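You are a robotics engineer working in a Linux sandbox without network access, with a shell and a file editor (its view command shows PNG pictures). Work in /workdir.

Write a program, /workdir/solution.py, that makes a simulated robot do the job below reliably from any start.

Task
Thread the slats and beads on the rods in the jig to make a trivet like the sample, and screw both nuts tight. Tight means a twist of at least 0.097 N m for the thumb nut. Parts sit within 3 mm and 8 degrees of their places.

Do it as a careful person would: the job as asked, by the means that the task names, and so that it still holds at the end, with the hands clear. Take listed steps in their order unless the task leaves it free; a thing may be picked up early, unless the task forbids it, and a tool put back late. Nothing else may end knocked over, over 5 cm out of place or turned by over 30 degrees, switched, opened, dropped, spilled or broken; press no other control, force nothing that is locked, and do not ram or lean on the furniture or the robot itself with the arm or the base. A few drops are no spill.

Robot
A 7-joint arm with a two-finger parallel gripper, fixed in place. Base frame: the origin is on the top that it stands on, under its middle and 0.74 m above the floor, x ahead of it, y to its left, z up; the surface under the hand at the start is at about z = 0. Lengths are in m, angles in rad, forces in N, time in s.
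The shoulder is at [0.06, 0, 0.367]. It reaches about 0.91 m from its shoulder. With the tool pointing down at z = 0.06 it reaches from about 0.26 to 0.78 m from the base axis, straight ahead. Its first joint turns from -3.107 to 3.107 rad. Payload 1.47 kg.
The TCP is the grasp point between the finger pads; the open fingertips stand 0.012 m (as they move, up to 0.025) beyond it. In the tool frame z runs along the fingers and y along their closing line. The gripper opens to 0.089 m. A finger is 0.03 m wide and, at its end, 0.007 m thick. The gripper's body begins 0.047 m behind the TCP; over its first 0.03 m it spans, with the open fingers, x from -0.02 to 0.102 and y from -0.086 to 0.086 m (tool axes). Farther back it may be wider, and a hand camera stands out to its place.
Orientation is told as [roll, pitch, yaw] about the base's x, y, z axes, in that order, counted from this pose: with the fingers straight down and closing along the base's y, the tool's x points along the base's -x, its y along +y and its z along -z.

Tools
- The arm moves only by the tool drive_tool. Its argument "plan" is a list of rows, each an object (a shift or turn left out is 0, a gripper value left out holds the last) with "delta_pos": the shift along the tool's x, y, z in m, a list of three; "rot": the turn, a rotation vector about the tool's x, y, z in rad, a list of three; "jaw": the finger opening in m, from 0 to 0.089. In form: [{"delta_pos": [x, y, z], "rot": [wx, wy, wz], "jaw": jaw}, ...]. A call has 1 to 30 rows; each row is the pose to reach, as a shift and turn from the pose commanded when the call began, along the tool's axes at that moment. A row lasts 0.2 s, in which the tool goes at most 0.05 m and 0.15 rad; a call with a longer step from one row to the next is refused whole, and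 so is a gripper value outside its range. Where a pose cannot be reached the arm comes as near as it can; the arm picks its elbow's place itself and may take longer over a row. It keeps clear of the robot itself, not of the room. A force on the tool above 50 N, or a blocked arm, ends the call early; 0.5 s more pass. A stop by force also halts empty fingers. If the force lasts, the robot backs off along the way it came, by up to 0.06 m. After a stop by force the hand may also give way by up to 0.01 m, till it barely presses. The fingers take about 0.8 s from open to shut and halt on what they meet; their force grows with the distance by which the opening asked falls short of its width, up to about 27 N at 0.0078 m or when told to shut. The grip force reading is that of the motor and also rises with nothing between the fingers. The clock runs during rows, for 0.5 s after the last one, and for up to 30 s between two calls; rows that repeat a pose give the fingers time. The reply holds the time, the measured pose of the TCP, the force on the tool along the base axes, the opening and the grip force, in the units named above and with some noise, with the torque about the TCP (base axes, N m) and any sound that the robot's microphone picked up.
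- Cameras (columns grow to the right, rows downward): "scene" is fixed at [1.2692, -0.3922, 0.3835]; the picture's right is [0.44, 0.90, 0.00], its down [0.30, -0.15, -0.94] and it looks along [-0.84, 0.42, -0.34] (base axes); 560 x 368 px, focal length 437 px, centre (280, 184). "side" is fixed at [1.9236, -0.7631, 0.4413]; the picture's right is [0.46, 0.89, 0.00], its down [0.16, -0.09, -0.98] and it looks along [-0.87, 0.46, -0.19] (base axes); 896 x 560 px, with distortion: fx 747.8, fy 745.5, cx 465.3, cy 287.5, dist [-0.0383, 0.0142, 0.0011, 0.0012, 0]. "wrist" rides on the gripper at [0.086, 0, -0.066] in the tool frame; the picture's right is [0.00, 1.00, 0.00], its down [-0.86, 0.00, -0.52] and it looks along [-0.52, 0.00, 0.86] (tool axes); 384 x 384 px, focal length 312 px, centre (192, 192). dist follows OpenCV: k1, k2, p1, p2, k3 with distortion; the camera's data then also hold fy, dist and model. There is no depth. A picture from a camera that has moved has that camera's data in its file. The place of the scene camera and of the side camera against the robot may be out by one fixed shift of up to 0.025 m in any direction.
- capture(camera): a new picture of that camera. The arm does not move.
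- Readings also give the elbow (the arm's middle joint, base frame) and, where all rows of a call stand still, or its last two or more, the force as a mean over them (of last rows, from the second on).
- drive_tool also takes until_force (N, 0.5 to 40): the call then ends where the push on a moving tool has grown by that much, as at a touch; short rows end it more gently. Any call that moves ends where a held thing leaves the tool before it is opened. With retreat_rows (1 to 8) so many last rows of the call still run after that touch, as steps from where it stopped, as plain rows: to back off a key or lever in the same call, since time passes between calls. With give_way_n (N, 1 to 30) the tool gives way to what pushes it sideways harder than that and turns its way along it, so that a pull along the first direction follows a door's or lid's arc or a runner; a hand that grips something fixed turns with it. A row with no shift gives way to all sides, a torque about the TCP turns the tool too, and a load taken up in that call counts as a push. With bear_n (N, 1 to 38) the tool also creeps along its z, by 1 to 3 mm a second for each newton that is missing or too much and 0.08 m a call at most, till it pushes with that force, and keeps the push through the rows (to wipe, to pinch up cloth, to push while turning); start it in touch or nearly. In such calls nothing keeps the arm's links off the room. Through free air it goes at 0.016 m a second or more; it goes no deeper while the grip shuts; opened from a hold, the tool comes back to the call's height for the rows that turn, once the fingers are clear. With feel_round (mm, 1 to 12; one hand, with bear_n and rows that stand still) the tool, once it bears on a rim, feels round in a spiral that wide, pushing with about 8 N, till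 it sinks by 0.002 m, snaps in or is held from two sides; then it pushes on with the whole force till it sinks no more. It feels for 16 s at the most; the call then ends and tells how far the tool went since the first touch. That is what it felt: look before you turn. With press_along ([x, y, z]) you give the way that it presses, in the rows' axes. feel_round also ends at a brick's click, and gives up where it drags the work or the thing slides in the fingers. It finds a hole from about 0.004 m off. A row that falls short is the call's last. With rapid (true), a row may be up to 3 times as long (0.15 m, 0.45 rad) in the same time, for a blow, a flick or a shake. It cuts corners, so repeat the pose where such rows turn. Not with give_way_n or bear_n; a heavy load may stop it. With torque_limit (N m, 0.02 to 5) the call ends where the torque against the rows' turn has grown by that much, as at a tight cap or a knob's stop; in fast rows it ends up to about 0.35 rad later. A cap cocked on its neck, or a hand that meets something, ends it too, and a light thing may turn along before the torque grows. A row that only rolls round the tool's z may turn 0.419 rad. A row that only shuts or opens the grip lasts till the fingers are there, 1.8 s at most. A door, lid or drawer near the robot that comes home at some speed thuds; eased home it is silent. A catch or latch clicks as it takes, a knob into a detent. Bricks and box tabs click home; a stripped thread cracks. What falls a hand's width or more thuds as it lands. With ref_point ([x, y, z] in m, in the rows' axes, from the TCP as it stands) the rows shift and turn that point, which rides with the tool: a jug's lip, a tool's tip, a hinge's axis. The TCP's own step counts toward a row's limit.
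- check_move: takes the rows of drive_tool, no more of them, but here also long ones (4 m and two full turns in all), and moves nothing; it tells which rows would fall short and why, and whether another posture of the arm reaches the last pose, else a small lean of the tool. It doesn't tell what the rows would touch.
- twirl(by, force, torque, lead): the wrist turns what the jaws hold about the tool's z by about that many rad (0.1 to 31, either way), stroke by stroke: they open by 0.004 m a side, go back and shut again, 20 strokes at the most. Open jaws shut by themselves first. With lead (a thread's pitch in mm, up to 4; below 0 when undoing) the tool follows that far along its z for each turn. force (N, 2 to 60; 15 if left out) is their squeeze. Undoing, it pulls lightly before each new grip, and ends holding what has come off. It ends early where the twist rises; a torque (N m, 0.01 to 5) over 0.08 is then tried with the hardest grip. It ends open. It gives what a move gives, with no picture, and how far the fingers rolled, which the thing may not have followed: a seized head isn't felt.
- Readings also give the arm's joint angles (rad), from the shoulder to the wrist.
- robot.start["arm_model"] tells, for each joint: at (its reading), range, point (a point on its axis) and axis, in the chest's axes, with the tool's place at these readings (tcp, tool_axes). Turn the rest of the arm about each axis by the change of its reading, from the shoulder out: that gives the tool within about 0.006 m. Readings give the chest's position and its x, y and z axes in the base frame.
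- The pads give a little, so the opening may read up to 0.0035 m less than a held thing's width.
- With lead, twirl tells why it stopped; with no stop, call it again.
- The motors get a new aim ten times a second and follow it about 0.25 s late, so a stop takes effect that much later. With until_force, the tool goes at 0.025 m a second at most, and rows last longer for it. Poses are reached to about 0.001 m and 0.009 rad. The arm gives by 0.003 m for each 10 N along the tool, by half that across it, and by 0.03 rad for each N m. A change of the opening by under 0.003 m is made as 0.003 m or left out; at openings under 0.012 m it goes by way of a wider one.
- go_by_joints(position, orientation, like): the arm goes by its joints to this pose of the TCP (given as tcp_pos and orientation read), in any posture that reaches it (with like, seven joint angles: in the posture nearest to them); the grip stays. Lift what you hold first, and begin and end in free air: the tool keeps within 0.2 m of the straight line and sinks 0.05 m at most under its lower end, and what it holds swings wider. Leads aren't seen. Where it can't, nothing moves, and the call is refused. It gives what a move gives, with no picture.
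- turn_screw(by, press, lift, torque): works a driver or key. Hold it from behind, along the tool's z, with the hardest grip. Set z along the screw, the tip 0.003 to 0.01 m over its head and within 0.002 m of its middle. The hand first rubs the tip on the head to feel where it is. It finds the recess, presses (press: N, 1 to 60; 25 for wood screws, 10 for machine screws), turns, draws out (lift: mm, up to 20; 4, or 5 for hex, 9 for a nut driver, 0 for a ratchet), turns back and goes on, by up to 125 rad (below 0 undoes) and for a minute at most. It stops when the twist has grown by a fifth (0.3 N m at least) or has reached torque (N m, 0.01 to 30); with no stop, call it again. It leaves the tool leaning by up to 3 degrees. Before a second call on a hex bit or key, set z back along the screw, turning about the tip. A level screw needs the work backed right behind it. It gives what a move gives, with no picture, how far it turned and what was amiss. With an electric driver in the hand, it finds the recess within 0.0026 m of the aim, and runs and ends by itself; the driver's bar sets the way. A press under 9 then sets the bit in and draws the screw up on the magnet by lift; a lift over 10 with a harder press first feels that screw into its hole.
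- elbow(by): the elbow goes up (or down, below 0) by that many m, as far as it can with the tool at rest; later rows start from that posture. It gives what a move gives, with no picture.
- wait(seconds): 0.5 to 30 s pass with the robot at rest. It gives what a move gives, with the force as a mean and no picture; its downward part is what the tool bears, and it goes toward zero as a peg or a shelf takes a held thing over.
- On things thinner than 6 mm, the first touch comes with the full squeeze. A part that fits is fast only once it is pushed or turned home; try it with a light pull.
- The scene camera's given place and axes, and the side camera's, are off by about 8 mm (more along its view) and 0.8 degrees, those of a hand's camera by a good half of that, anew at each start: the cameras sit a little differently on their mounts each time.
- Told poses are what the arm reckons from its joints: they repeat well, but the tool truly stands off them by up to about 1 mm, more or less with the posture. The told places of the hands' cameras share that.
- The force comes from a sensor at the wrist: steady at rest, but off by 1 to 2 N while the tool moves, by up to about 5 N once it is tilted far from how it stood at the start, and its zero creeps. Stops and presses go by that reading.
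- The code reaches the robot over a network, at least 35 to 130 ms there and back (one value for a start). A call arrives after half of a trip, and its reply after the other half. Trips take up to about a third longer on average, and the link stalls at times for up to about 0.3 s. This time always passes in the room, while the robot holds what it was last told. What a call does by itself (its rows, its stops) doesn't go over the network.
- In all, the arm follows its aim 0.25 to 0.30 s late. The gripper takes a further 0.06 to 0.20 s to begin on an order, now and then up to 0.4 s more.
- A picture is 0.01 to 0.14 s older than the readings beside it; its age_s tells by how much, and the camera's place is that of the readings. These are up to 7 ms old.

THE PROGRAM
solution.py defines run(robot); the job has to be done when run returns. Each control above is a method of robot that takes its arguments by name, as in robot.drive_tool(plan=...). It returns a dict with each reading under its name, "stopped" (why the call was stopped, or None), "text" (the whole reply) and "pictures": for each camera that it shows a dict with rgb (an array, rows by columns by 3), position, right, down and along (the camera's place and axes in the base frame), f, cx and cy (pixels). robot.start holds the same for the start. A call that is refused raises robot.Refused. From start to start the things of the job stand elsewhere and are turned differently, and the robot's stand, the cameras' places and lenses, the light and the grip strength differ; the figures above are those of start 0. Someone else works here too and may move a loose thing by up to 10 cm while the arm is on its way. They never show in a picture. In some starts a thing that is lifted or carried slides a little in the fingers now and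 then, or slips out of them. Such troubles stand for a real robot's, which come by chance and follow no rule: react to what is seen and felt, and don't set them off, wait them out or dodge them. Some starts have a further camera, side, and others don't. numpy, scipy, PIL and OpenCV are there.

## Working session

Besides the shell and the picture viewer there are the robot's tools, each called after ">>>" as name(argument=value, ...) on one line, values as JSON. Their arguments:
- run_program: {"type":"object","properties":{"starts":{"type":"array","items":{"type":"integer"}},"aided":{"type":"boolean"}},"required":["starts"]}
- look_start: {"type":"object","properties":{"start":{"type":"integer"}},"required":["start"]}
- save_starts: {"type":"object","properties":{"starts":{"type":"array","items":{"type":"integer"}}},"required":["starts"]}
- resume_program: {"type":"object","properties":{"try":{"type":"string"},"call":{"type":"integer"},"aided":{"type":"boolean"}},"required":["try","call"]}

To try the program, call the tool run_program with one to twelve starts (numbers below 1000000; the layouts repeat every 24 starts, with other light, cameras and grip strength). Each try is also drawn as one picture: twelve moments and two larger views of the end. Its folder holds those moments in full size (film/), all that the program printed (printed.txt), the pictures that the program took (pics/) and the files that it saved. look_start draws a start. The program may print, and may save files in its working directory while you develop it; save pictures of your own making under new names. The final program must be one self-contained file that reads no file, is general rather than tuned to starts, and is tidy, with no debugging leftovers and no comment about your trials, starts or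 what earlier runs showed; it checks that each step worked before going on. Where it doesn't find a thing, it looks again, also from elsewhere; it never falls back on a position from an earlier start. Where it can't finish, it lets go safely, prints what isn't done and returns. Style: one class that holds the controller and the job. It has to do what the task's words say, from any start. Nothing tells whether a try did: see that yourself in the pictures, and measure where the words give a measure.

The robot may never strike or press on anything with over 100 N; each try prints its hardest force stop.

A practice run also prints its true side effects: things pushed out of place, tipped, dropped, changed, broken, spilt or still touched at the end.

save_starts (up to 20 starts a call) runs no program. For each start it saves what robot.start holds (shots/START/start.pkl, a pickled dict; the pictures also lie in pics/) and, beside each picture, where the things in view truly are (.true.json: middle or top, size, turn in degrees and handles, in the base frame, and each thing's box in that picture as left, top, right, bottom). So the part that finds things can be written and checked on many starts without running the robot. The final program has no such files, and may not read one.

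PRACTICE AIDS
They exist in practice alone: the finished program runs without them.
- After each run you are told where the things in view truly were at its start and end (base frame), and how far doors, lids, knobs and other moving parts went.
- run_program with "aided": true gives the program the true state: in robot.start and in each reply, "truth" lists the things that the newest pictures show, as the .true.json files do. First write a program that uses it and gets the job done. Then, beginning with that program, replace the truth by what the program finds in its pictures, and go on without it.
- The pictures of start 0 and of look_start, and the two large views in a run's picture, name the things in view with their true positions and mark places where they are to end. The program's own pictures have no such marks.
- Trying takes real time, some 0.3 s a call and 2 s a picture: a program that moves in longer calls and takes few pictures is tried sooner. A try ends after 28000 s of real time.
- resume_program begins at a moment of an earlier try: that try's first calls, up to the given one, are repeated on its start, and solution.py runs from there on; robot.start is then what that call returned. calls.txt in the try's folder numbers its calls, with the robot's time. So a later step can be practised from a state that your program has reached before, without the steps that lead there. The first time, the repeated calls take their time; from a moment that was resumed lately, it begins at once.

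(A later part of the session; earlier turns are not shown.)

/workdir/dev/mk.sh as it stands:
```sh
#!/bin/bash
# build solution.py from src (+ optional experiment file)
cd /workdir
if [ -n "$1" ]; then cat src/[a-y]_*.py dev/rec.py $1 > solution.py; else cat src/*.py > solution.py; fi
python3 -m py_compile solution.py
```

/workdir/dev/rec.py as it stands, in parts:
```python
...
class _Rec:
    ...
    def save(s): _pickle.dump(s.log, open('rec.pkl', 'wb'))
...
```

```bash
cd /workdir && for s in 208 211 212 214 215 217; do echo == $s; sed -n '/BIAS/,$p' runs/047_start$s/notes.txt | grep "BIAS\|DENIED\|feel_for\|back_off\|0.0035)\|check_held\|stopped at.* 20[0-9]\.\|stopped at.* 19[0-9]\.\|screw(" | sed 's/chest axes.*//; s/stopped in row.*//; s/y-*[0-9]* t0//; s/ aim.*F/ F/' | cut -c1-100; done
```

```text
== 208
BIAS -2.0
  #665 check_held() -> True nut[ 1.5  0.  17.7]  m0.68 h0.00 v4 
 #668 start_on_rods([391.3 360.8   0. ], 0.0035) -> True  
    #724 drive stopped at [391.6 360.7 195.5] F [0.6 0.  0.4] 
#838 screw([391.3 360.8   0. ]) -> True  
BIAS 1.5
  #854 check_held() -> True nut[-2.2  0.  21.3]  m0.85 h0.00 v4 
    #857 drive stopped at [460.5 430.6 203.3] F [ 0.1 -0.2  0.7] 
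  #858 feel_for_hole(0.2039) -> True [459.2 429.1 197.8] 
DENIED
  #861 back_off(-0.2000) -> True  
  #862 check_held() -> True nut[-1.6  0.  20.7]  m0.89 h0.00 v4 
    #865 drive stopped at [460.1 429.6 202.2] F [-0.1 -0.6  0.6] 
  #866 feel_for_hole(0.2033) -> True [460.2 428.4 196.9] 
 #866 start_on_rods([459.2 428.7   0. ], 0.0035) -> True  
    #934 drive stopped at [459.6 427.6 193.9] F [-0.3  0.  -0.1] 
#1063 screw([459.2 428.7   0. ]) -> True  
== 211
BIAS -2.0
  #481 check_held() -> True nut[ 2.2  0.  17.6]  m0.78 h0.00 v9 
    #484 drive stopped at [390.8 360.4 197.5] F [0.8 1.1 0.7] 
  #485 feel_for_hole(0.2002) -> True [389.4 360.2 196.9] 
DENIED
  #488 back_off(0.3000) -> True  
  #489 check_held() -> False nut[ 2.2  0.  14.9]  m0.78 h0.00 v9 
 #489 start_on_rods([391.8 361.    0. ], 0.0035) -> False  
#489 screw([391.8 361.    0. ]) -> False  
BIAS -1.5
  #530 check_held() -> True nut[ 1.2  0.  18.2]  m0.79 h0.00 v3 
 #533 start_on_rods([391.8 361.    0. ], 0.0035) -> True  
    #589 drive stopped at [391.9 361.2 194.6] F [0.6 0.2 1. ] 
#654 screw([391.8 361.    0. ]) -> True  
BIAS 1.5
  #670 check_held() -> True nut[-1.3  0.  21.5]  m0.98 h0.00 v5 
    #676 drive stopped at [460.3 429.  202.3] F [ 0.3 -0.3  1.8] 
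  #677 feel_for_hole(0.2041) -> True [460.9 429.  197.7] 
DENIED
  #680 back_off(0.8000) -> True  
  #681 check_held() -> True nut[ 0.   0.  19.7]  m0.91 h0.00 v5 
 #686 start_on_rods([459.8 428.8   0. ], 0.0035) -> True  
    #750 drive stopped at [459.7 428.9 193.3] F [0.5 0.  1.2] 
#803 screw([459.8 428.8   0. ]) -> True  
== 212
BIAS -4.0
  #523 check_held() -> False nut[-0.  0. 16.]  m0.87 h0.00 v7 
 #523 start_on_rods([481.6 -22.5   0. ], 0.0035) -> False  
#523 screw([481.6 -22.5   0. ]) -> False  
BIAS -2.0
  #569 check_held() -> True nut[ 1.6  0.  17.5]  m0.74 h0.00 v4 
 #575 start_on_rods([481.6 -22.5   0. ], 0.0035) -> True  
    #631 drive stopped at [481.9 -23.  194.6] F [-0.6  0.3  0.4] 
#704 screw([481.6 -22.5   0. ]) -> True  
BIAS -3.0
  #732 check_held() -> True nut[ 2.3  0.  17.2]  m0.64 h0.00 v2 
 #737 start_on_rods([577.6 -22.1   0. ], 0.0035) -> True  
    #792 drive stopped at [577.5 -22.3 194.4] F [-0.7  0.3  0.5] 
#849 screw([577.6 -22.1   0. ]) -> True  
== 214
BIAS -2.0
  #548 check_held() -> True nut[ 1.4  0.  18.2]  m0.70 h0.00 v4 
    #551 drive stopped at [531.4  28.3 198.1] F [ 1.6 -1.2  0.3] 
  #552 feel_for_hole(0.2008) -> True [531.3  29.6 197.4] 
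 #552 start_on_rods([532.1  28.2   0. ], 0.0035) -> True  
    #621 drive stopped at [532.1  27.7 193. ] F [-0.6 -1.2  0.2] 
#695 screw([532.1  28.2   0. ]) -> True  
BIAS 3.0
  #731 check_held() -> True nut[-3.5  0.  22.8]  m0.67 h0.00 v0 
 #734 start_on_rods([628.2  28.1   0. ], 0.0035) -> True  
#737 screw([628.2  28.1   0. ]) -> False  
BIAS 1.5
  #929 check_held() -> True nut[-1.4  0.  20.8]  m0.93 h0.00 v5 
    #932 drive stopped at [630.1  27.9 202.8] F [ 0.2 -1.   0.4] 
  #933 feel_for_hole(0.2034) -> True [628.2  29.3 197.1] 
 #933 start_on_rods([628.2  28.1   0. ], 0.0035) -> True  
    #988 drive stopped at [628.1  28.4 193.3] F [ 0.  -1.  -0.4] 
#1054 screw([628.2  28.1   0. ]) -> True  
== 215
BIAS -3.0
  #634 check_held() -> False nut[ 0.4  0.  16.9]  m0.91 h0.00 v3 
 #634 start_on_rods([481.8  27.6   0. ], 0.0035) -> False  
#634 screw([481.8  27.6   0. ]) -> False  
BIAS -2.0
  #678 check_held() -> False nut[-0.1  0.  17.9]  m0.95 h0.00 v2 
 #678 start_on_rods([481.8  27.6   0. ], 0.0035) -> False  
#678 screw([481.8  27.6   0. ]) -> False  
BIAS 3.0
  #722 check_held() -> True nut[-3.7  0.  22.5]  m0.67 h0.00 v4 
    #725 drive stopped at [485.8  27.7 202.8] F [ 0.3 -0.2  0.3] 
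  #726 feel_for_hole(0.2051) -> True [483.   29.  197.3] 
DENIED
  #729 back_off(-0.2000) -> False  
 #729 start_on_rods([481.8  27.6   0. ], 0.0035) -> True  
    #784 drive stopped at [481.7  27.3 194.1] F [ 0.1 -0.1  0.2] 
#862 screw([481.8  27.6   0. ]) -> True  
BIAS 3.0
  #878 check_held() -> True nut[-2.3  0.  22.9]  m0.80 h0.00 v3 
    #881 drive stopped at [580.4  27.8 203.4] F [0.  0.1 0.6] 
  #882 feel_for_hole(0.2055) -> True [577.9  29.8 198. ] 
DENIED
  #885 back_off(-0.3000) -> True  
  #886 check_held() -> True nut[-0.2  0.  20.8]  m0.82 h0.00 v3 
    #889 drive stopped at [578.5  27.7 201.6] F [ 0.   0.1 -0.2] 
  #890 feel_for_hole(0.2034) -> True [578.   26.6 197.2] 
DENIED
  #893 back_off(-0.2000) -> True  
  #894 check_held() -> True nut[ 0.8  0.  19. ]  m0.87 h0.00 v3 
    #900 drive stopped at [578.9  28.2 202.1] F [-1.   0.   0.5] 
  #901 feel_for_hole(0.2016) -> True [578.8  27.1 196.4] 
DENIED
  #904 back_off(-0.2000) -> False  
 #904 start_on_rods([577.9  27.7   0. ], 0.0035) -> True  
    #970 drive stopped at [577.5  27.7 193.1] F [0.3 0.  0.1] 
#1038 screw([577.9  27.7   0. ]) -> True  
== 217
BIAS -2.0
  #588 check_held() -> True nut[ 1.1  0.  18.2]  m0.74 h0.00 v4 
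 #592 start_on_rods([431.4 -71.8   0. ], 0.0035) -> True  
    #647 drive stopped at [431.6 -71.8 194.5] F [-0.3 -0.5 -0.5] 
#702 screw([431.4 -71.8   0. ]) -> True  
BIAS 3.0
  #718 check_held() -> True nut[-2.9  0.  22.7]  m0.82 h0.00 v0 
 #721 start_on_rods([527.3 -72.2   0. ], 0.0035) -> True  
#727 screw([527.3 -72.2   0. ]) -> False  
BIAS -3.0
  #812 check_held() -> False nut[ 0.5  0.  16.8]  m0.91 h0.00 v4 
 #812 start_on_rods([527.3 -72.2   0. ], 0.0035) -> False  
#812 screw([527.3 -72.2   0. ]) -> False  
BIAS -1.5
  #858 check_held() -> True nut[ 1.1  0.  18.5]  m0.75 h0.00 v4 
 #864 start_on_rods([527.3 -72.2   0. ], 0.0035) -> True  
    #920 drive stopped at [527.9 -72.5 193.1] F [-0.1  0.  -0.3] 
#976 screw([527.3 -72.2   0. ]) -> True  
```

```bash
cd /workdir && dev/mk.sh && awk 'length>120{print FILENAME": "FNR": "length}' solution.py; grep -n "note(\|pickle\|open(\|truth" solution.py; cp solution.py /tmp/final_v6.py; md5sum solution.py; sed -n '/def feel_for_hole/,/def thread/p' solution.py
```

```text
5222c6d4253ca278937cf43f28be31fc  solution.py
    def feel_for_hole(self, on_tip):
        """Rub the held part round on the rod's tip. True if it ends well below that height."""
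        on_tip = max(on_tip, self.p[2])
        self.read(self.robot.drive_tool(plan=[{}] * 2, bear_n=4, feel_round=2))
        self.aim = (self.p, self.R)
        return self.holding() and self.p[2] < on_tip - 0.0025

    def back_off(self, free_force):
        """Lift the held part off the rods' tips. False, and it stays, if it holds on to a rod."""
        self.go(self.aim[0] + 0.008 * UP, step=0.001)
        if self.robot.wait(seconds=0.5)["mean force"][2] < free_force - 1:
            self.go(self.aim[0] - 0.007 * UP, until_force=6, step=0.001)
            return False
        self.go(self.aim[0] + 0.022 * UP, step=0.006)
        return True

    def start_on_rods(self, place, depth):
        """Bring the held part over its place and lower it by depth past the rods' tips."""
        p, R = self.over_rods(place)
        aside = np.copysign(0.1, (self.p - place) @ self.jig.R[:, 1]) * self.jig.R[:, 1]
        if not self.carry(p + 0.02 * UP + aside, R):
            return False
        for x, y in ((0, 0), (0, 0), (2, 0), (-2, 0), (0, 2), (0, -2), (3.5, 0), (-3.5, 0)):
            if not (self.holding() and self.check_held()):
                return False
            p, R = self.over_rods(place + self.jig.R @ [x, y, 0] / 1000)
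            if not (self.go(p + 0.015 * UP, R) and self.holding()):
                return False
            free_force = self.force[2]
            self.settle(p + 0.006 * UP, R, until_force=4)
            if self.go(self.aim[0] - (0.006 + depth) * UP, until_force=4, step=0.002):
                return self.holding()
            felt = self.p[2] - ROD_TOP - HEIGHT[self.held.kind] / 2
            if self.held.kind == "nut" and self.holding() and self.feel_for_hole(p[2]):
                return True
            if not self.back_off(free_force):
                return self.holding()
            if self.holding() and self.held.kind in PROFILE and abs(felt - self.held.c[2]) < 0.012:
                self.held.c[2] = felt
        return False

    def thread(self, place, seat):
```

>>> run_program(starts=[348,349,350,351,352,353,354,355,356,357,358,359])

```text
start 348: the program ran to its end; ended at 1608 s after 983 calls; force stops 0; side effects: none; picture: runs/048_start348/film.png
truly, at the start (base frame, m): black bead middle [0.406, -0.399, 0.006], turned 161.0 degrees; black bead middle [0.441, -0.438, 0.006], turned -172.0 degrees; pale slat middle [0.318, -0.408, 0.008], turned -35.0 degrees; black bead middle [0.259, 0.001, 0.006], turned -6.0 degrees; black bead middle [0.493, -0.235, 0.006], turned 147.0 degrees; dark slat middle [0.64, -0.268, 0.008], turned 127.0 degrees; black bead middle [0.43, -0.135, 0.006], turned -121.0 degrees; black bead middle [0.48, -0.46, 0.006], turned -81.0 degrees; pale slat middle [0.545, -0.574, 0.013], turned -23.0 degrees; black bead middle [0.32, -0.297, 0.006], turned 55.0 degrees; black bead middle [0.545, -0.406, 0.006], turned 174.0 degrees; dark slat middle [0.658, -0.475, 0.018], turned 115.0 degrees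; black bead middle [0.393, -0.36, 0.006], turned -138.0 degrees; black bead middle [0.424, -0.088, 0.006], turned 152.0 degrees; pale slat middle [0.742, -0.254, 0.008], turned -45.0 degrees; thumb nut middle [0.254, -0.309, 0.009], turned -40.0 degrees
truly, at the end (base frame, m): black bead middle [0.431, -0.249, 0.088], turned 146.0 degrees; black bead middle [0.498, -0.318, 0.088], turned -153.0 degrees; pale slat middle [0.465, -0.284, 0.047], turned -45.0 degrees; black bead middle [0.499, -0.318, 0.143], turned -110.0 degrees; black bead middle [0.431, -0.25, 0.033], turned 31.0 degrees; dark slat middle [0.465, -0.284, 0.075], turned 135.0 degrees; black bead middle [0.431, -0.249, 0.061], turned 180.0 degrees; black bead middle [0.431, -0.25, 0.116], turned -50.0 degrees; pale slat middle [0.465, -0.284, 0.102], turned -45.0 degrees; black bead middle [0.431, -0.25, 0.143], turned 67.0 degrees; black bead middle [0.499, -0.317, 0.033], turned 123.0 degrees; dark slat middle [0.465, -0.284, 0.13], turned 135.0 degrees; black bead middle [0.498, -0.318, 0.061], turned -143.0 degrees; black bead middle [0.499, -0.318, 0.116], turned 110.0 degrees; pale slat middle [0.465, -0.284, 0.157], turned -46.0 degrees; thumb nut middle [0.499, -0.318, 0.173], turned -60.0 degrees
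A bead part could not be taken from where it was seen.
A bead part has slipped out of the fingers.
A bead part did not get to its place on the stack.
A nut is tight, with a twist of 0.180 N m.
A nut is tight, with a twist of 0.180 N m.
The trivet is built and both nuts are tight.

start 349: the program ran to its end; ended at 1339 s after 851 calls; force stops 0; side effects: none; picture: runs/048_start349/film.png
truly, at the start (base frame, m): black bead middle [0.231, -0.094, 0.018], turned 54.0 degrees; black bead middle [0.539, 0.062, 0.006], turned 98.0 degrees; pale slat middle [0.569, -0.181, 0.008], turned 153.0 degrees; black bead middle [0.423, 0.066, 0.006], turned -176.0 degrees; black bead middle [0.298, -0.202, 0.006], turned -72.0 degrees; dark slat middle [0.872, -0.132, 0.016], turned 158.0 degrees; black bead middle [0.335, 0.141, 0.006], turned -53.0 degrees; black bead middle [0.227, 0.144, 0.006], turned 156.0 degrees; pale slat middle [0.72, -0.063, 0.017], turned -4.0 degrees; black bead middle [0.397, -0.097, 0.006], turned -134.0 degrees; black bead middle [0.456, 0.051, 0.006], turned -28.0 degrees; dark slat middle [0.799, 0.212, 0.008], turned 58.0 degrees; black bead middle [0.343, -0.078, 0.018], turned -91.0 degrees; black bead middle [0.309, -0.068, 0.018], turned 117.0 degrees; pale slat middle [0.505, 0.172, 0.008], turned 134.0 degrees; thumb nut middle [0.466, -0.149, 0.009], turned -97.0 degrees
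truly, at the end (base frame, m): black bead middle [0.578, -0.023, 0.116], turned 67.0 degrees; black bead middle [0.577, -0.022, 0.033], turned 93.0 degrees; pale slat middle [0.53, -0.022, 0.102], turned 180.0 degrees; black bead middle [0.578, -0.022, 0.061], turned 110.0 degrees; black bead middle [0.482, -0.022, 0.143], turned -11.0 degrees; dark slat middle [0.53, -0.022, 0.075], turned 0.0 degrees; black bead middle [0.482, -0.022, 0.116], turned -76.0 degrees; black bead middle [0.578, -0.022, 0.143], turned 125.0 degrees; pale slat middle [0.53, -0.022, 0.047], turned 0.0 degrees; black bead middle [0.482, -0.022, 0.061], turned -97.0 degrees; black bead middle [0.482, -0.022, 0.033], turned -9.0 degrees; dark slat middle [0.53, -0.022, 0.13], turned 180.0 degrees; black bead middle [0.482, -0.022, 0.088], turned -79.0 degrees; black bead middle [0.578, -0.022, 0.088], turned 121.0 degrees; pale slat middle [0.53, -0.023, 0.157], turned 180.0 degrees; thumb nut middle [0.482, -0.022, 0.173], turned -167.0 degrees
A bead part could not be taken from where it was seen.
A nut is tight, with a twist of 0.160 N m.
A nut is tight, with a twist of 0.170 N m.
The trivet is built and both nuts are tight.

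start 350: the program ran to its end; ended at 1274 s after 759 calls; force stops 0; side effects: none; picture: runs/048_start350/film.png
truly, at the start (base frame, m): black bead middle [0.373, -0.022, 0.006], turned -173.0 degrees; black bead middle [0.355, -0.125, 0.006], turned -138.0 degrees; pale slat middle [0.676, -0.199, 0.008], turned 24.0 degrees; black bead middle [0.509, 0.091, 0.006], turned -68.0 degrees; black bead middle [0.423, 0.087, 0.006], turned 154.0 degrees; dark slat middle [0.736, -0.097, 0.008], turned -28.0 degrees; black bead middle [0.257, -0.225, 0.006], turned -176.0 degrees; black bead middle [0.485, -0.098, 0.006], turned -162.0 degrees; pale slat middle [0.646, 0.155, 0.008], turned 150.0 degrees; black bead middle [0.297, -0.084, 0.018], turned 139.0 degrees; black bead middle [0.54, -0.076, 0.006], turned -51.0 degrees; dark slat middle [0.821, 0.037, 0.018], turned -154.0 degrees; black bead middle [0.582, 0.071, 0.006], turned 134.0 degrees; black bead middle [0.396, -0.044, 0.006], turned -25.0 degrees; pale slat middle [0.774, 0.197, 0.008], turned -99.0 degrees; thumb nut middle [0.391, -0.13, 0.009], turned -113.0 degrees
truly, at the end (base frame, m): black bead middle [0.577, -0.022, 0.061], turned -177.0 degrees; black bead middle [0.577, -0.023, 0.116], turned -114.0 degrees; pale slat middle [0.53, -0.022, 0.102], turned 0.0 degrees; black bead middle [0.577, -0.023, 0.088], turned -64.0 degrees; black bead middle [0.482, -0.022, 0.116], turned 141.0 degrees; dark slat middle [0.529, -0.022, 0.075], turned 0.0 degrees; black bead middle [0.577, -0.023, 0.143], turned -123.0 degrees; black bead middle [0.482, -0.022, 0.061], turned -160.0 degrees; pale slat middle [0.53, -0.022, 0.047], turned 180.0 degrees; black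 bead middle [0.482, -0.022, 0.143], turned 156.0 degrees; black bead middle [0.482, -0.021, 0.033], turned 11.0 degrees; dark slat middle [0.53, -0.022, 0.13], turned 180.0 degrees; black bead middle [0.482, -0.022, 0.088], turned 115.0 degrees; black bead middle [0.577, -0.022, 0.033], turned -35.0 degrees; pale slat middle [0.529, -0.022, 0.157], turned 180.0 degrees; thumb nut middle [0.482, -0.022, 0.173], turned 172.0 degrees
A nut is tight, with a twist of 0.235 N m.
A nut is tight, with a twist of 0.170 N m.
The trivet is built and both nuts are tight.

start 351: the program ran to its end; ended at 1369 s after 863 calls; force stops 0; side effects: none; picture: runs/048_start351/film.png
truly, at the start (base frame, m): black bead middle [0.038, -0.231, 0.006], turned -81.0 degrees; black bead middle [0.055, -0.306, 0.006], turned -56.0 degrees; pale slat middle [0.342, -0.481, 0.008], turned -44.0 degrees; black bead middle [0.308, -0.525, 0.006], turned 147.0 degrees; black bead middle [0.439, -0.125, 0.006], turned 67.0 degrees; dark slat middle [0.337, -0.392, 0.008], turned -44.0 degrees; black bead middle [0.197, -0.408, 0.006], turned 3.0 degrees; black bead middle [0.194, -0.178, 0.018], turned 22.0 degrees; pale slat middle [0.47, -0.676, 0.014], turned -171.0 degrees; black bead middle [0.276, -0.061, 0.006], turned -76.0 degrees; black bead middle [0.263, -0.39, 0.006], turned 1.0 degrees; dark slat middle [0.543, -0.339, 0.008], turned 159.0 degrees; black bead middle [0.106, -0.318, 0.006], turned 115.0 degrees; black bead middle [0.43, -0.275, 0.006], turned 158.0 degrees; pale slat middle [0.701, -0.367, 0.008], turned 29.0 degrees; thumb nut middle [0.096, -0.192, 0.009], turned -75.0 degrees
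truly, at the end (base frame, m): black bead middle [0.361, -0.321, 0.143], turned -22.0 degrees; black bead middle [0.428, -0.389, 0.116], turned -13.0 degrees; pale slat middle [0.394, -0.355, 0.047], turned -45.0 degrees; black bead middle [0.429, -0.389, 0.061], turned 150.0 degrees; black bead middle [0.361, -0.321, 0.088], turned 31.0 degrees; dark slat middle [0.395, -0.355, 0.075], turned -46.0 degrees; black bead middle [0.361, -0.321, 0.061], turned 47.0 degrees; black bead middle [0.428, -0.389, 0.143], turned 21.0 degrees; pale slat middle [0.394, -0.355, 0.157], turned 135.0 degrees; black bead middle [0.361, -0.321, 0.116], turned -122.0 degrees; black bead middle [0.428, -0.389, 0.033], turned 55.0 degrees; dark slat middle [0.394, -0.355, 0.13], turned 135.0 degrees; black bead middle [0.428, -0.389, 0.088], turned 143.0 degrees; black bead middle [0.361, -0.321, 0.033], turned 146.0 degrees; pale slat middle [0.395, -0.355, 0.102], turned -45.0 degrees; thumb nut middle [0.428, -0.389, 0.173], turned -164.0 degrees
A bead part could not be taken from where it was seen.
A nut is tight, with a twist of 0.163 N m.
A nut is tight, with a twist of 0.168 N m.
The trivet is built and both nuts are tight.

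start 352: the program ran to its end; ended at 1363 s after 822 calls; force stops 0; side effects: none; picture: runs/048_start352/film.png
truly, at the start (base frame, m): black bead middle [0.207, 0.102, 0.006], turned 138.0 degrees; black bead middle [0.643, 0.358, 0.006], turned -169.0 degrees; pale slat middle [0.376, 0.732, 0.008], turned 34.0 degrees; black bead middle [0.249, 0.372, 0.006], turned 13.0 degrees; black bead middle [0.261, 0.429, 0.006], turned 22.0 degrees; dark slat middle [0.696, 0.455, 0.008], turned -56.0 degrees; black bead middle [0.389, 0.085, 0.006], turned 163.0 degrees; black bead middle [0.198, 0.202, 0.018], turned 99.0 degrees; pale slat middle [0.551, 0.408, 0.008], turned 38.0 degrees; black bead middle [0.203, 0.392, 0.006], turned -155.0 degrees; black bead middle [0.37, 0.264, 0.006], turned 178.0 degrees; dark slat middle [0.457, 0.649, 0.008], turned -95.0 degrees; black bead middle [0.597, 0.321, 0.006], turned -78.0 degrees; black bead middle [0.146, 0.245, 0.006], turned -121.0 degrees; pale slat middle [0.31, 0.573, 0.008], turned -8.0 degrees; thumb nut middle [0.461, 0.248, 0.009], turned -92.0 degrees
truly, at the end (base frame, m): black bead middle [0.46, 0.428, 0.143], turned 154.0 degrees; black bead middle [0.46, 0.428, 0.088], turned -168.0 degrees; pale slat middle [0.426, 0.394, 0.157], turned -135.0 degrees; black bead middle [0.459, 0.428, 0.033], turned -19.0 degrees; black bead middle [0.391, 0.361, 0.061], turned 5.0 degrees; dark slat middle [0.426, 0.395, 0.13], turned -135.0 degrees; black bead middle [0.392, 0.361, 0.143], turned -161.0 degrees; black bead middle [0.392, 0.361, 0.116], turned 112.0 degrees; pale slat middle [0.425, 0.394, 0.047], turned 45.0 degrees; black bead middle [0.391, 0.361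, 0.088], turned -170.0 degrees; black bead middle [0.391, 0.361, 0.033], turned -162.0 degrees; dark slat middle [0.425, 0.395, 0.075], turned 45.0 degrees; black bead middle [0.46, 0.428, 0.061], turned -55.0 degrees; black bead middle [0.459, 0.428, 0.116], turned -85.0 degrees; pale slat middle [0.426, 0.394, 0.102], turned 45.0 degrees; thumb nut middle [0.391, 0.361, 0.173], turned -162.0 degrees
A nut is tight, with a twist of 0.180 N m.
A nut is tight, with a twist of 0.185 N m.
The trivet is built and both nuts are tight.

start 353: the program ran to its end; ended at 1257 s after 773 calls; force stops 0; side effects: none; picture: runs/048_start353/film.png
truly, at the start (base frame, m): black bead middle [0.462, 0.002, 0.006], turned -22.0 degrees; black bead middle [0.396, 0.221, 0.006], turned -96.0 degrees; pale slat middle [0.888, -0.024, 0.015], turned 79.0 degrees; black bead middle [0.505, -0.026, 0.006], turned -12.0 degrees; black bead middle [0.692, -0.058, 0.006], turned -145.0 degrees; dark slat middle [0.709, 0.058, 0.009], turned -89.0 degrees; black bead middle [0.517, 0.142, 0.006], turned -79.0 degrees; black bead middle [0.519, 0.236, 0.006], turned -94.0 degrees; pale slat middle [0.756, -0.118, 0.008], turned 1.0 degrees; black bead middle [0.506, 0.01, 0.006], turned 46.0 degrees; black bead middle [0.531, 0.272, 0.006], turned 11.0 degrees; dark slat middle [0.826, 0.247, 0.008], turned -15.0 degrees; black bead middle [0.62, 0.155, 0.006], turned -34.0 degrees; black bead middle [0.496, -0.13, 0.006], turned 112.0 degrees; pale slat middle [0.749, 0.012, 0.008], turned -92.0 degrees; thumb nut middle [0.244, 0.053, 0.009], turned 177.0 degrees
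truly, at the end (base frame, m): black bead middle [0.628, 0.078, 0.061], turned -23.0 degrees; black bead middle [0.628, 0.078, 0.116], turned -167.0 degrees; pale slat middle [0.58, 0.078, 0.157], turned -1.0 degrees; black bead middle [0.532, 0.078, 0.088], turned -24.0 degrees; black bead middle [0.628, 0.078, 0.088], turned -149.0 degrees; dark slat middle [0.58, 0.078, 0.075], turned 180.0 degrees; black bead middle [0.532, 0.079, 0.033], turned -157.0 degrees; black bead middle [0.532, 0.078, 0.116], turned -113.0 degrees; pale slat middle [0.58, 0.078, 0.102], turned 0.0 degrees; black bead middle [0.628, 0.077, 0.033], turned 45.0 degrees; black bead middle [0.532, 0.078, 0.143], turned -23.0 degrees; dark slat middle [0.581, 0.078, 0.13], turned 0.0 degrees; black bead middle [0.533, 0.078, 0.061], turned -57.0 degrees; black bead middle [0.628, 0.078, 0.143], turned 124.0 degrees; pale slat middle [0.58, 0.078, 0.047], turned -180.0 degrees; thumb nut middle [0.628, 0.078, 0.173], turned 106.0 degrees
A nut is tight, with a twist of 0.170 N m.
A nut is tight, with a twist of 0.160 N m.
The trivet is built and both nuts are tight.

start 354: the program ran to its end; ended at 1494 s after 899 calls; force stops 0; side effects: none; picture: runs/048_start354/film.png
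truly, at the start (base frame, m): black bead middle [0.201, -0.146, 0.018], turned 106.0 degrees; black bead middle [0.299, -0.259, 0.006], turned 81.0 degrees; pale slat middle [0.724, -0.2, 0.018], turned 56.0 degrees; black bead middle [0.277, 0.055, 0.006], turned 121.0 degrees; black bead middle [0.375, -0.059, 0.006], turned -84.0 degrees; dark slat middle [0.783, -0.048, 0.015], turned -139.0 degrees; black bead middle [0.412, 0.062, 0.006], turned 140.0 degrees; black bead middle [0.412, -0.183, 0.006], turned -121.0 degrees; pale slat middle [0.531, -0.18, 0.008], turned -2.0 degrees; black bead middle [0.339, 0.047, 0.006], turned 57.0 degrees; black bead middle [0.442, -0.134, 0.006], turned -77.0 degrees; dark slat middle [0.8, 0.122, 0.008], turned -152.0 degrees; black bead middle [0.197, -0.192, 0.018], turned -2.0 degrees; black bead middle [0.506, 0.095, 0.006], turned 28.0 degrees; pale slat middle [0.582, 0.108, 0.008], turned 121.0 degrees; thumb nut middle [0.192, -0.077, 0.021], turned 9.0 degrees
truly, at the end (base frame, m): black bead middle [0.482, -0.072, 0.143], turned 157.0 degrees; black bead middle [0.577, -0.072, 0.116], turned 102.0 degrees; pale slat middle [0.53, -0.072, 0.102], turned 0.0 degrees; black bead middle [0.482, -0.072, 0.116], turned 110.0 degrees; black bead middle [0.578, -0.073, 0.033], turned -32.0 degrees; dark slat middle [0.53, -0.072, 0.075], turned 180.0 degrees; black bead middle [0.577, -0.072, 0.061], turned 152.0 degrees; black bead middle [0.482, -0.072, 0.061], turned -118.0 degrees; pale slat middle [0.53, -0.072, 0.047], turned -1.0 degrees; black bead middle [0.482, -0.072, 0.088], turned 48.0 degrees; black bead middle [0.481, -0.072, 0.033], turned -30.0 degrees; dark slat middle [0.53, -0.072, 0.13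], turned 180.0 degrees; black bead middle [0.577, -0.073, 0.143], turned 69.0 degrees; black bead middle [0.578, -0.073, 0.088], turned 25.0 degrees; pale slat middle [0.53, -0.073, 0.157], turned 180.0 degrees; thumb nut middle [0.482, -0.072, 0.173], turned -62.0 degrees
A bead part could not be taken from where it was seen.
A nut is tight, with a twist of 0.160 N m.
A nut is tight, with a twist of 0.177 N m.
The trivet is built and both nuts are tight.

start 355: the program ran to its end; ended at 1330 s after 864 calls; force stops 0; side effects: none; picture: runs/048_start355/film.png
truly, at the start (base frame, m): black bead middle [0.324, 0.287, 0.006], turned 131.0 degrees; black bead middle [0.403, 0.122, 0.006], turned 154.0 degrees; pale slat middle [0.705, 0.438, 0.014], turned 15.0 degrees; black bead middle [0.519, 0.307, 0.006], turned -174.0 degrees; black bead middle [0.419, 0.255, 0.006], turned -136.0 degrees; dark slat middle [0.592, 0.358, 0.008], turned -18.0 degrees; black bead middle [0.318, 0.054, 0.006], turned 109.0 degrees; black bead middle [0.334, 0.516, 0.006], turned -145.0 degrees; pale slat middle [0.357, 0.599, 0.008], turned 163.0 degrees; black bead middle [0.452, 0.298, 0.006], turned 71.0 degrees; black bead middle [0.304, 0.446, 0.006], turned 118.0 degrees; dark slat middle [0.527, 0.536, 0.015], turned -160.0 degrees; black bead middle [0.297, 0.364, 0.006], turned 73.0 degrees; black bead middle [0.199, 0.391, 0.006], turned -132.0 degrees; pale slat middle [0.474, 0.684, 0.008], turned 0.0 degrees; thumb nut middle [0.461, 0.242, 0.009], turned 128.0 degrees
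truly, at the end (base frame, m): black bead middle [0.392, 0.361, 0.033], turned 93.0 degrees; black bead middle [0.392, 0.361, 0.143], turned 180.0 degrees; pale slat middle [0.426, 0.394, 0.102], turned 45.0 degrees; black bead middle [0.459, 0.429, 0.088], turned -165.0 degrees; black bead middle [0.459, 0.428, 0.061], turned -109.0 degrees; dark slat middle [0.426, 0.395, 0.13], turned 45.0 degrees; black bead middle [0.459, 0.428, 0.143], turned 146.0 degrees; black bead middle [0.391, 0.361, 0.116], turned -160.0 degrees; pale slat middle [0.425, 0.395, 0.047], turned -135.0 degrees; black bead middle [0.391, 0.36, 0.061], turned 40.0 degrees; black bead middle [0.391, 0.361, 0.088], turned 127.0 degrees; dark slat middle [0.425, 0.394, 0.075], turned -135.0 degrees; black bead middle [0.46, 0.428, 0.033], turned 78.0 degrees; black bead middle [0.459, 0.429, 0.116], turned -158.0 degrees; pale slat middle [0.425, 0.394, 0.157], turned 44.0 degrees; thumb nut middle [0.391, 0.361, 0.173], turned 82.0 degrees
A nut is tight, with a twist of 0.160 N m.
A nut is tight, with a twist of 0.153 N m.
The trivet is built and both nuts are tight.

start 356: the program ran to its end; ended at 1425 s after 926 calls; force stops 0; side effects: none; picture: runs/048_start356/film.png
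truly, at the start (base frame, m): black bead middle [0.328, -0.065, 0.018], turned 34.0 degrees; black bead middle [0.516, 0.143, 0.006], turned -109.0 degrees; pale slat middle [0.846, -0.071, 0.018], turned 8.0 degrees; black bead middle [0.494, -0.224, 0.006], turned 122.0 degrees; black bead middle [0.302, 0.051, 0.006], turned -107.0 degrees; dark slat middle [0.651, 0.08, 0.008], turned -16.0 degrees; black bead middle [0.633, -0.136, 0.006], turned 133.0 degrees; black bead middle [0.624, -0.2, 0.006], turned 36.0 degrees; pale slat middle [0.639, 0.234, 0.008], turned 148.0 degrees; black bead middle [0.491, 0.084, 0.006], turned 11.0 degrees; black bead middle [0.222, -0.173, 0.018], turned 23.0 degrees; dark slat middle [0.702, -0.05, 0.008], turned -98.0 degrees; black bead middle [0.53, 0.062, 0.006], turned 130.0 degrees; black bead middle [0.293, -0.057, 0.018], turned -107.0 degrees; pale slat middle [0.511, -0.119, 0.008], turned -170.0 degrees; thumb nut middle [0.191, -0.216, 0.009], turned -179.0 degrees
truly, at the end (base frame, m): black bead middle [0.578, -0.022, 0.061], turned 57.0 degrees; black bead middle [0.482, -0.022, 0.143], turned -139.0 degrees; pale slat middle [0.53, -0.022, 0.102], turned 0.0 degrees; black bead middle [0.577, -0.022, 0.116], turned 160.0 degrees; black bead middle [0.577, -0.022, 0.088], turned -104.0 degrees; dark slat middle [0.53, -0.022, 0.13], turned 0.0 degrees; black bead middle [0.482, -0.021, 0.061], turned 176.0 degrees; black bead middle [0.482, -0.022, 0.116], turned 65.0 degrees; pale slat middle [0.53, -0.023, 0.157], turned 180.0 degrees; black bead middle [0.578, -0.022, 0.033], turned -1.0 degrees; black bead middle [0.578, -0.023, 0.143], turned 67.0 degrees; dark slat middle [0.53, -0.023, 0.075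], turned 180.0 degrees; black bead middle [0.482, -0.021, 0.033], turned 88.0 degrees; black bead middle [0.482, -0.022, 0.088], turned -103.0 degrees; pale slat middle [0.53, -0.023, 0.047], turned 180.0 degrees; thumb nut middle [0.578, -0.022, 0.173], turned 146.0 degrees
A bead part could not be taken from where it was seen.
A nut is tight, with a twist of 0.130 N m.
A nut is tight, with a twist of 0.133 N m.
The trivet is built and both nuts are tight.

start 357: the program ran to its end; ended at 1559 s after 999 calls; force stops 0; side effects: none; picture: runs/048_start357/film.png
truly, at the start (base frame, m): black bead middle [0.287, -0.296, 0.006], turned 146.0 degrees; black bead middle [0.11, -0.501, 0.006], turned -49.0 degrees; pale slat middle [0.213, -0.52, 0.008], turned 85.0 degrees; black bead middle [0.187, -0.42, 0.006], turned -72.0 degrees; black bead middle [0.283, -0.244, 0.006], turned -98.0 degrees; dark slat middle [0.357, -0.51, 0.008], turned -144.0 degrees; black bead middle [0.347, -0.33, 0.006], turned -26.0 degrees; black bead middle [0.15, -0.058, 0.006], turned 5.0 degrees; pale slat middle [0.428, -0.274, 0.008], turned 21.0 degrees; black bead middle [0.127, -0.324, 0.018], turned -97.0 degrees; black bead middle [0.201, -0.087, 0.006], turned -125.0 degrees; dark slat middle [0.36, -0.673, 0.013], turned 152.0 degrees; black bead middle [0.058, -0.303, 0.018], turned 116.0 degrees; black bead middle [0.358, -0.236, 0.006], turned 95.0 degrees; pale slat middle [0.51, -0.427, 0.008], turned -45.0 degrees; thumb nut middle [0.148, -0.47, 0.009], turned -152.0 degrees
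truly, at the end (base frame, m): black bead middle [0.254, -0.356, 0.033], turned 37.0 degrees; black bead middle [0.322, -0.424, 0.116], turned -15.0 degrees; pale slat middle [0.288, -0.39, 0.047], turned 134.0 degrees; black bead middle [0.254, -0.357, 0.061], turned -41.0 degrees; black bead middle [0.322, -0.424, 0.061], turned -112.0 degrees; dark slat middle [0.288, -0.39, 0.075], turned 135.0 degrees; black bead middle [0.322, -0.424, 0.033], turned 83.0 degrees; black bead middle [0.322, -0.424, 0.143], turned -31.0 degrees; pale slat middle [0.288, -0.39, 0.157], turned -45.0 degrees; black bead middle [0.255, -0.356, 0.088], turned -71.0 degrees; black bead middle [0.254, -0.356, 0.143], turned -139.0 degrees; dark slat middle [0.289, -0.39, 0.13], turned 135.0 degrees; black bead middle [0.255, -0.356, 0.116], turned 157.0 degrees; black bead middle [0.322, -0.424, 0.088], turned 82.0 degrees; pale slat middle [0.289, -0.39, 0.102], turned -45.0 degrees; thumb nut middle [0.322, -0.424, 0.173], turned 151.0 degrees
A dark part could not be taken from where it was seen.
A nut is tight, with a twist of 0.150 N m.
A nut is tight, with a twist of 0.125 N m.
The trivet is built and both nuts are tight.

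start 358: the program ran to its end; ended at 1317 s after 842 calls; force stops 0; side effects: none; picture: runs/048_start358/film.png
truly, at the start (base frame, m): black bead middle [0.528, 0.102, 0.006], turned -161.0 degrees; black bead middle [0.331, 0.023, 0.018], turned 119.0 degrees; pale slat middle [0.661, 0.128, 0.008], turned 14.0 degrees; black bead middle [0.344, 0.133, 0.006], turned -76.0 degrees; black bead middle [0.573, -0.078, 0.006], turned -45.0 degrees; dark slat middle [0.885, -0.106, 0.016], turned 137.0 degrees; black bead middle [0.389, 0.178, 0.006], turned -41.0 degrees; black bead middle [0.517, -0.046, 0.006], turned 36.0 degrees; pale slat middle [0.532, -0.144, 0.008], turned 160.0 degrees; black bead middle [0.338, -0.155, 0.006], turned 75.0 degrees; black bead middle [0.231, 0.025, 0.006], turned 145.0 degrees; dark slat middle [0.724, -0.104, 0.008], turned 79.0 degrees; black bead middle [0.232, -0.147, 0.006], turned -35.0 degrees; black bead middle [0.436, 0.122, 0.006], turned 17.0 degrees; pale slat middle [0.795, 0.255, 0.008], turned 103.0 degrees; thumb nut middle [0.249, -0.048, 0.009], turned 23.0 degrees
truly, at the end (base frame, m): black bead middle [0.628, 0.028, 0.033], turned -149.0 degrees; black bead middle [0.532, 0.028, 0.088], turned 99.0 degrees; pale slat middle [0.58, 0.028, 0.047], turned 0.0 degrees; black bead middle [0.533, 0.028, 0.116], turned -112.0 degrees; black bead middle [0.532, 0.028, 0.061], turned -62.0 degrees; dark slat middle [0.581, 0.028, 0.13], turned 180.0 degrees; black bead middle [0.628, 0.027, 0.088], turned -59.0 degrees; black bead middle [0.532, 0.028, 0.033], turned 10.0 degrees; pale slat middle [0.581, 0.028, 0.102], turned 179.0 degrees; black bead middle [0.628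, 0.027, 0.116], turned 112.0 degrees; black bead middle [0.533, 0.028, 0.143], turned 137.0 degrees; dark slat middle [0.58, 0.028, 0.075], turned 0.0 degrees; black bead middle [0.628, 0.027, 0.143], turned 43.0 degrees; black bead middle [0.628, 0.027, 0.061], turned -5.0 degrees; pale slat middle [0.58, 0.027, 0.157], turned 0.0 degrees; thumb nut middle [0.628, 0.028, 0.173], turned -51.0 degrees
A bead part has slipped out of the fingers.
A bead part did not get to its place on the stack.
A nut is tight, with a twist of 0.160 N m.
A nut is tight, with a twist of 0.165 N m.
The trivet is built and both nuts are tight.

start 359: the program ran to its end; ended at 1462 s after 906 calls; force stops 0; side effects: none; picture: runs/048_start359/film.png
truly, at the start (base frame, m): black bead middle [0.515, -0.157, 0.006], turned 100.0 degrees; black bead middle [0.282, -0.178, 0.006], turned -89.0 degrees; pale slat middle [0.795, -0.109, 0.015], turned -54.0 degrees; black bead middle [0.53, -0.091, 0.006], turned -161.0 degrees; black bead middle [0.573, 0.13, 0.006], turned -78.0 degrees; dark slat middle [0.677, -0.082, 0.008], turned 65.0 degrees; black bead middle [0.242, 0.205, 0.006], turned 87.0 degrees; black bead middle [0.188, 0.133, 0.006], turned 1.0 degrees; pale slat middle [0.868, 0.007, 0.017], turned 173.0 degrees; black bead middle [0.478, 0.183, 0.006], turned -139.0 degrees; black bead middle [0.407, 0.216, 0.006], turned -59.0 degrees; dark slat middle [0.585, 0.271, 0.008], turned 162.0 degrees; black bead middle [0.518, 0.124, 0.006], turned -165.0 degrees; black bead middle [0.147, 0.001, 0.006], turned 21.0 degrees; pale slat middle [0.765, 0.149, 0.008], turned -159.0 degrees; thumb nut middle [0.515, 0.201, 0.009], turned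 98.0 degrees
truly, at the end (base frame, m): black bead middle [0.483, 0.028, 0.088], turned 128.0 degrees; black bead middle [0.483, 0.028, 0.116], turned -51.0 degrees; pale slat middle [0.531, 0.028, 0.102], turned 180.0 degrees; black bead middle [0.482, 0.028, 0.061], turned -165.0 degrees; black bead middle [0.578, 0.027, 0.033], turned -105.0 degrees; dark slat middle [0.531, 0.028, 0.075], turned 0.0 degrees; black bead middle [0.578, 0.028, 0.116], turned 67.0 degrees; black bead middle [0.483, 0.028, 0.143], turned -55.0 degrees; pale slat middle [0.53, 0.027, 0.157], turned 180.0 degrees; black bead middle [0.578, 0.027, 0.061], turned -165.0 degrees; black bead middle [0.578, 0.027, 0.088], turned -81.0 degrees; dark slat middle [0.53, 0.027, 0.13], turned 180.0 degrees; black bead middle [0.482, 0.029, 0.033], turned 176.0 degrees; black bead middle [0.578, 0.027, 0.143], turned 22.0 degrees; pale slat middle [0.531, 0.028, 0.047], turned 180.0 degrees; thumb nut middle [0.578, 0.028, 0.173], turned -28.0 degrees
A pale part could not be taken from where it was seen.
A nut is tight, with a twist of 0.165 N m.
A nut is tight, with a twist of 0.175 N m.
The trivet is built and both nuts are tight.
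```

```bash
cd /workdir && md5sum solution.py /tmp/final_v6.py && ls runs | tail -15 && ls runs/048_start348 runs/048_start348/film && wc -l solution.py
```

```text
5222c6d4253ca278937cf43f28be31fc  solution.py
5222c6d4253ca278937cf43f28be31fc  /tmp/final_v6.py
047_start214
047_start215
047_start217
048_start348
048_start349
048_start350
048_start351
048_start352
048_start353
048_start354
048_start355
048_start356
048_start357
048_start358
048_start359
runs/048_start348:
calls.txt
film
film.png
pics
printed.txt
solution.py

runs/048_start348/film:
00_0s.png
01_49s.png
02_102s.png
03_167s.png
04_259s.png
05_402s.png
06_552s.png
07_722s.png
08_899s.png
09_1109s.png
10_1364s.png
11_1608s.png
1623 solution.py
```

```bash
cd /workdir && mkdir -p view && python3 -c "
from PIL import Image, ImageDraw
import glob
ims=[]
for d in sorted(glob.glob('runs/048_start*')):
    f=sorted(glob.glob(d+'/film/*.png'))[-1]
    im=Image.open(f).convert('RGB')
    ImageDraw.Draw(im).text((5,im.size[1]-14),d[-3:],fill=(255,0,0))
    ims.append(im)
w,h=ims[0].size
print(w,h)
M=Image.new('RGB',(3*w,4*h))
for i,im in enumerate(ims): M.paste(im,((i%3)*w,(i//3)*h))
M.save('view/end048.png')
"
```

```text
640 400
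```

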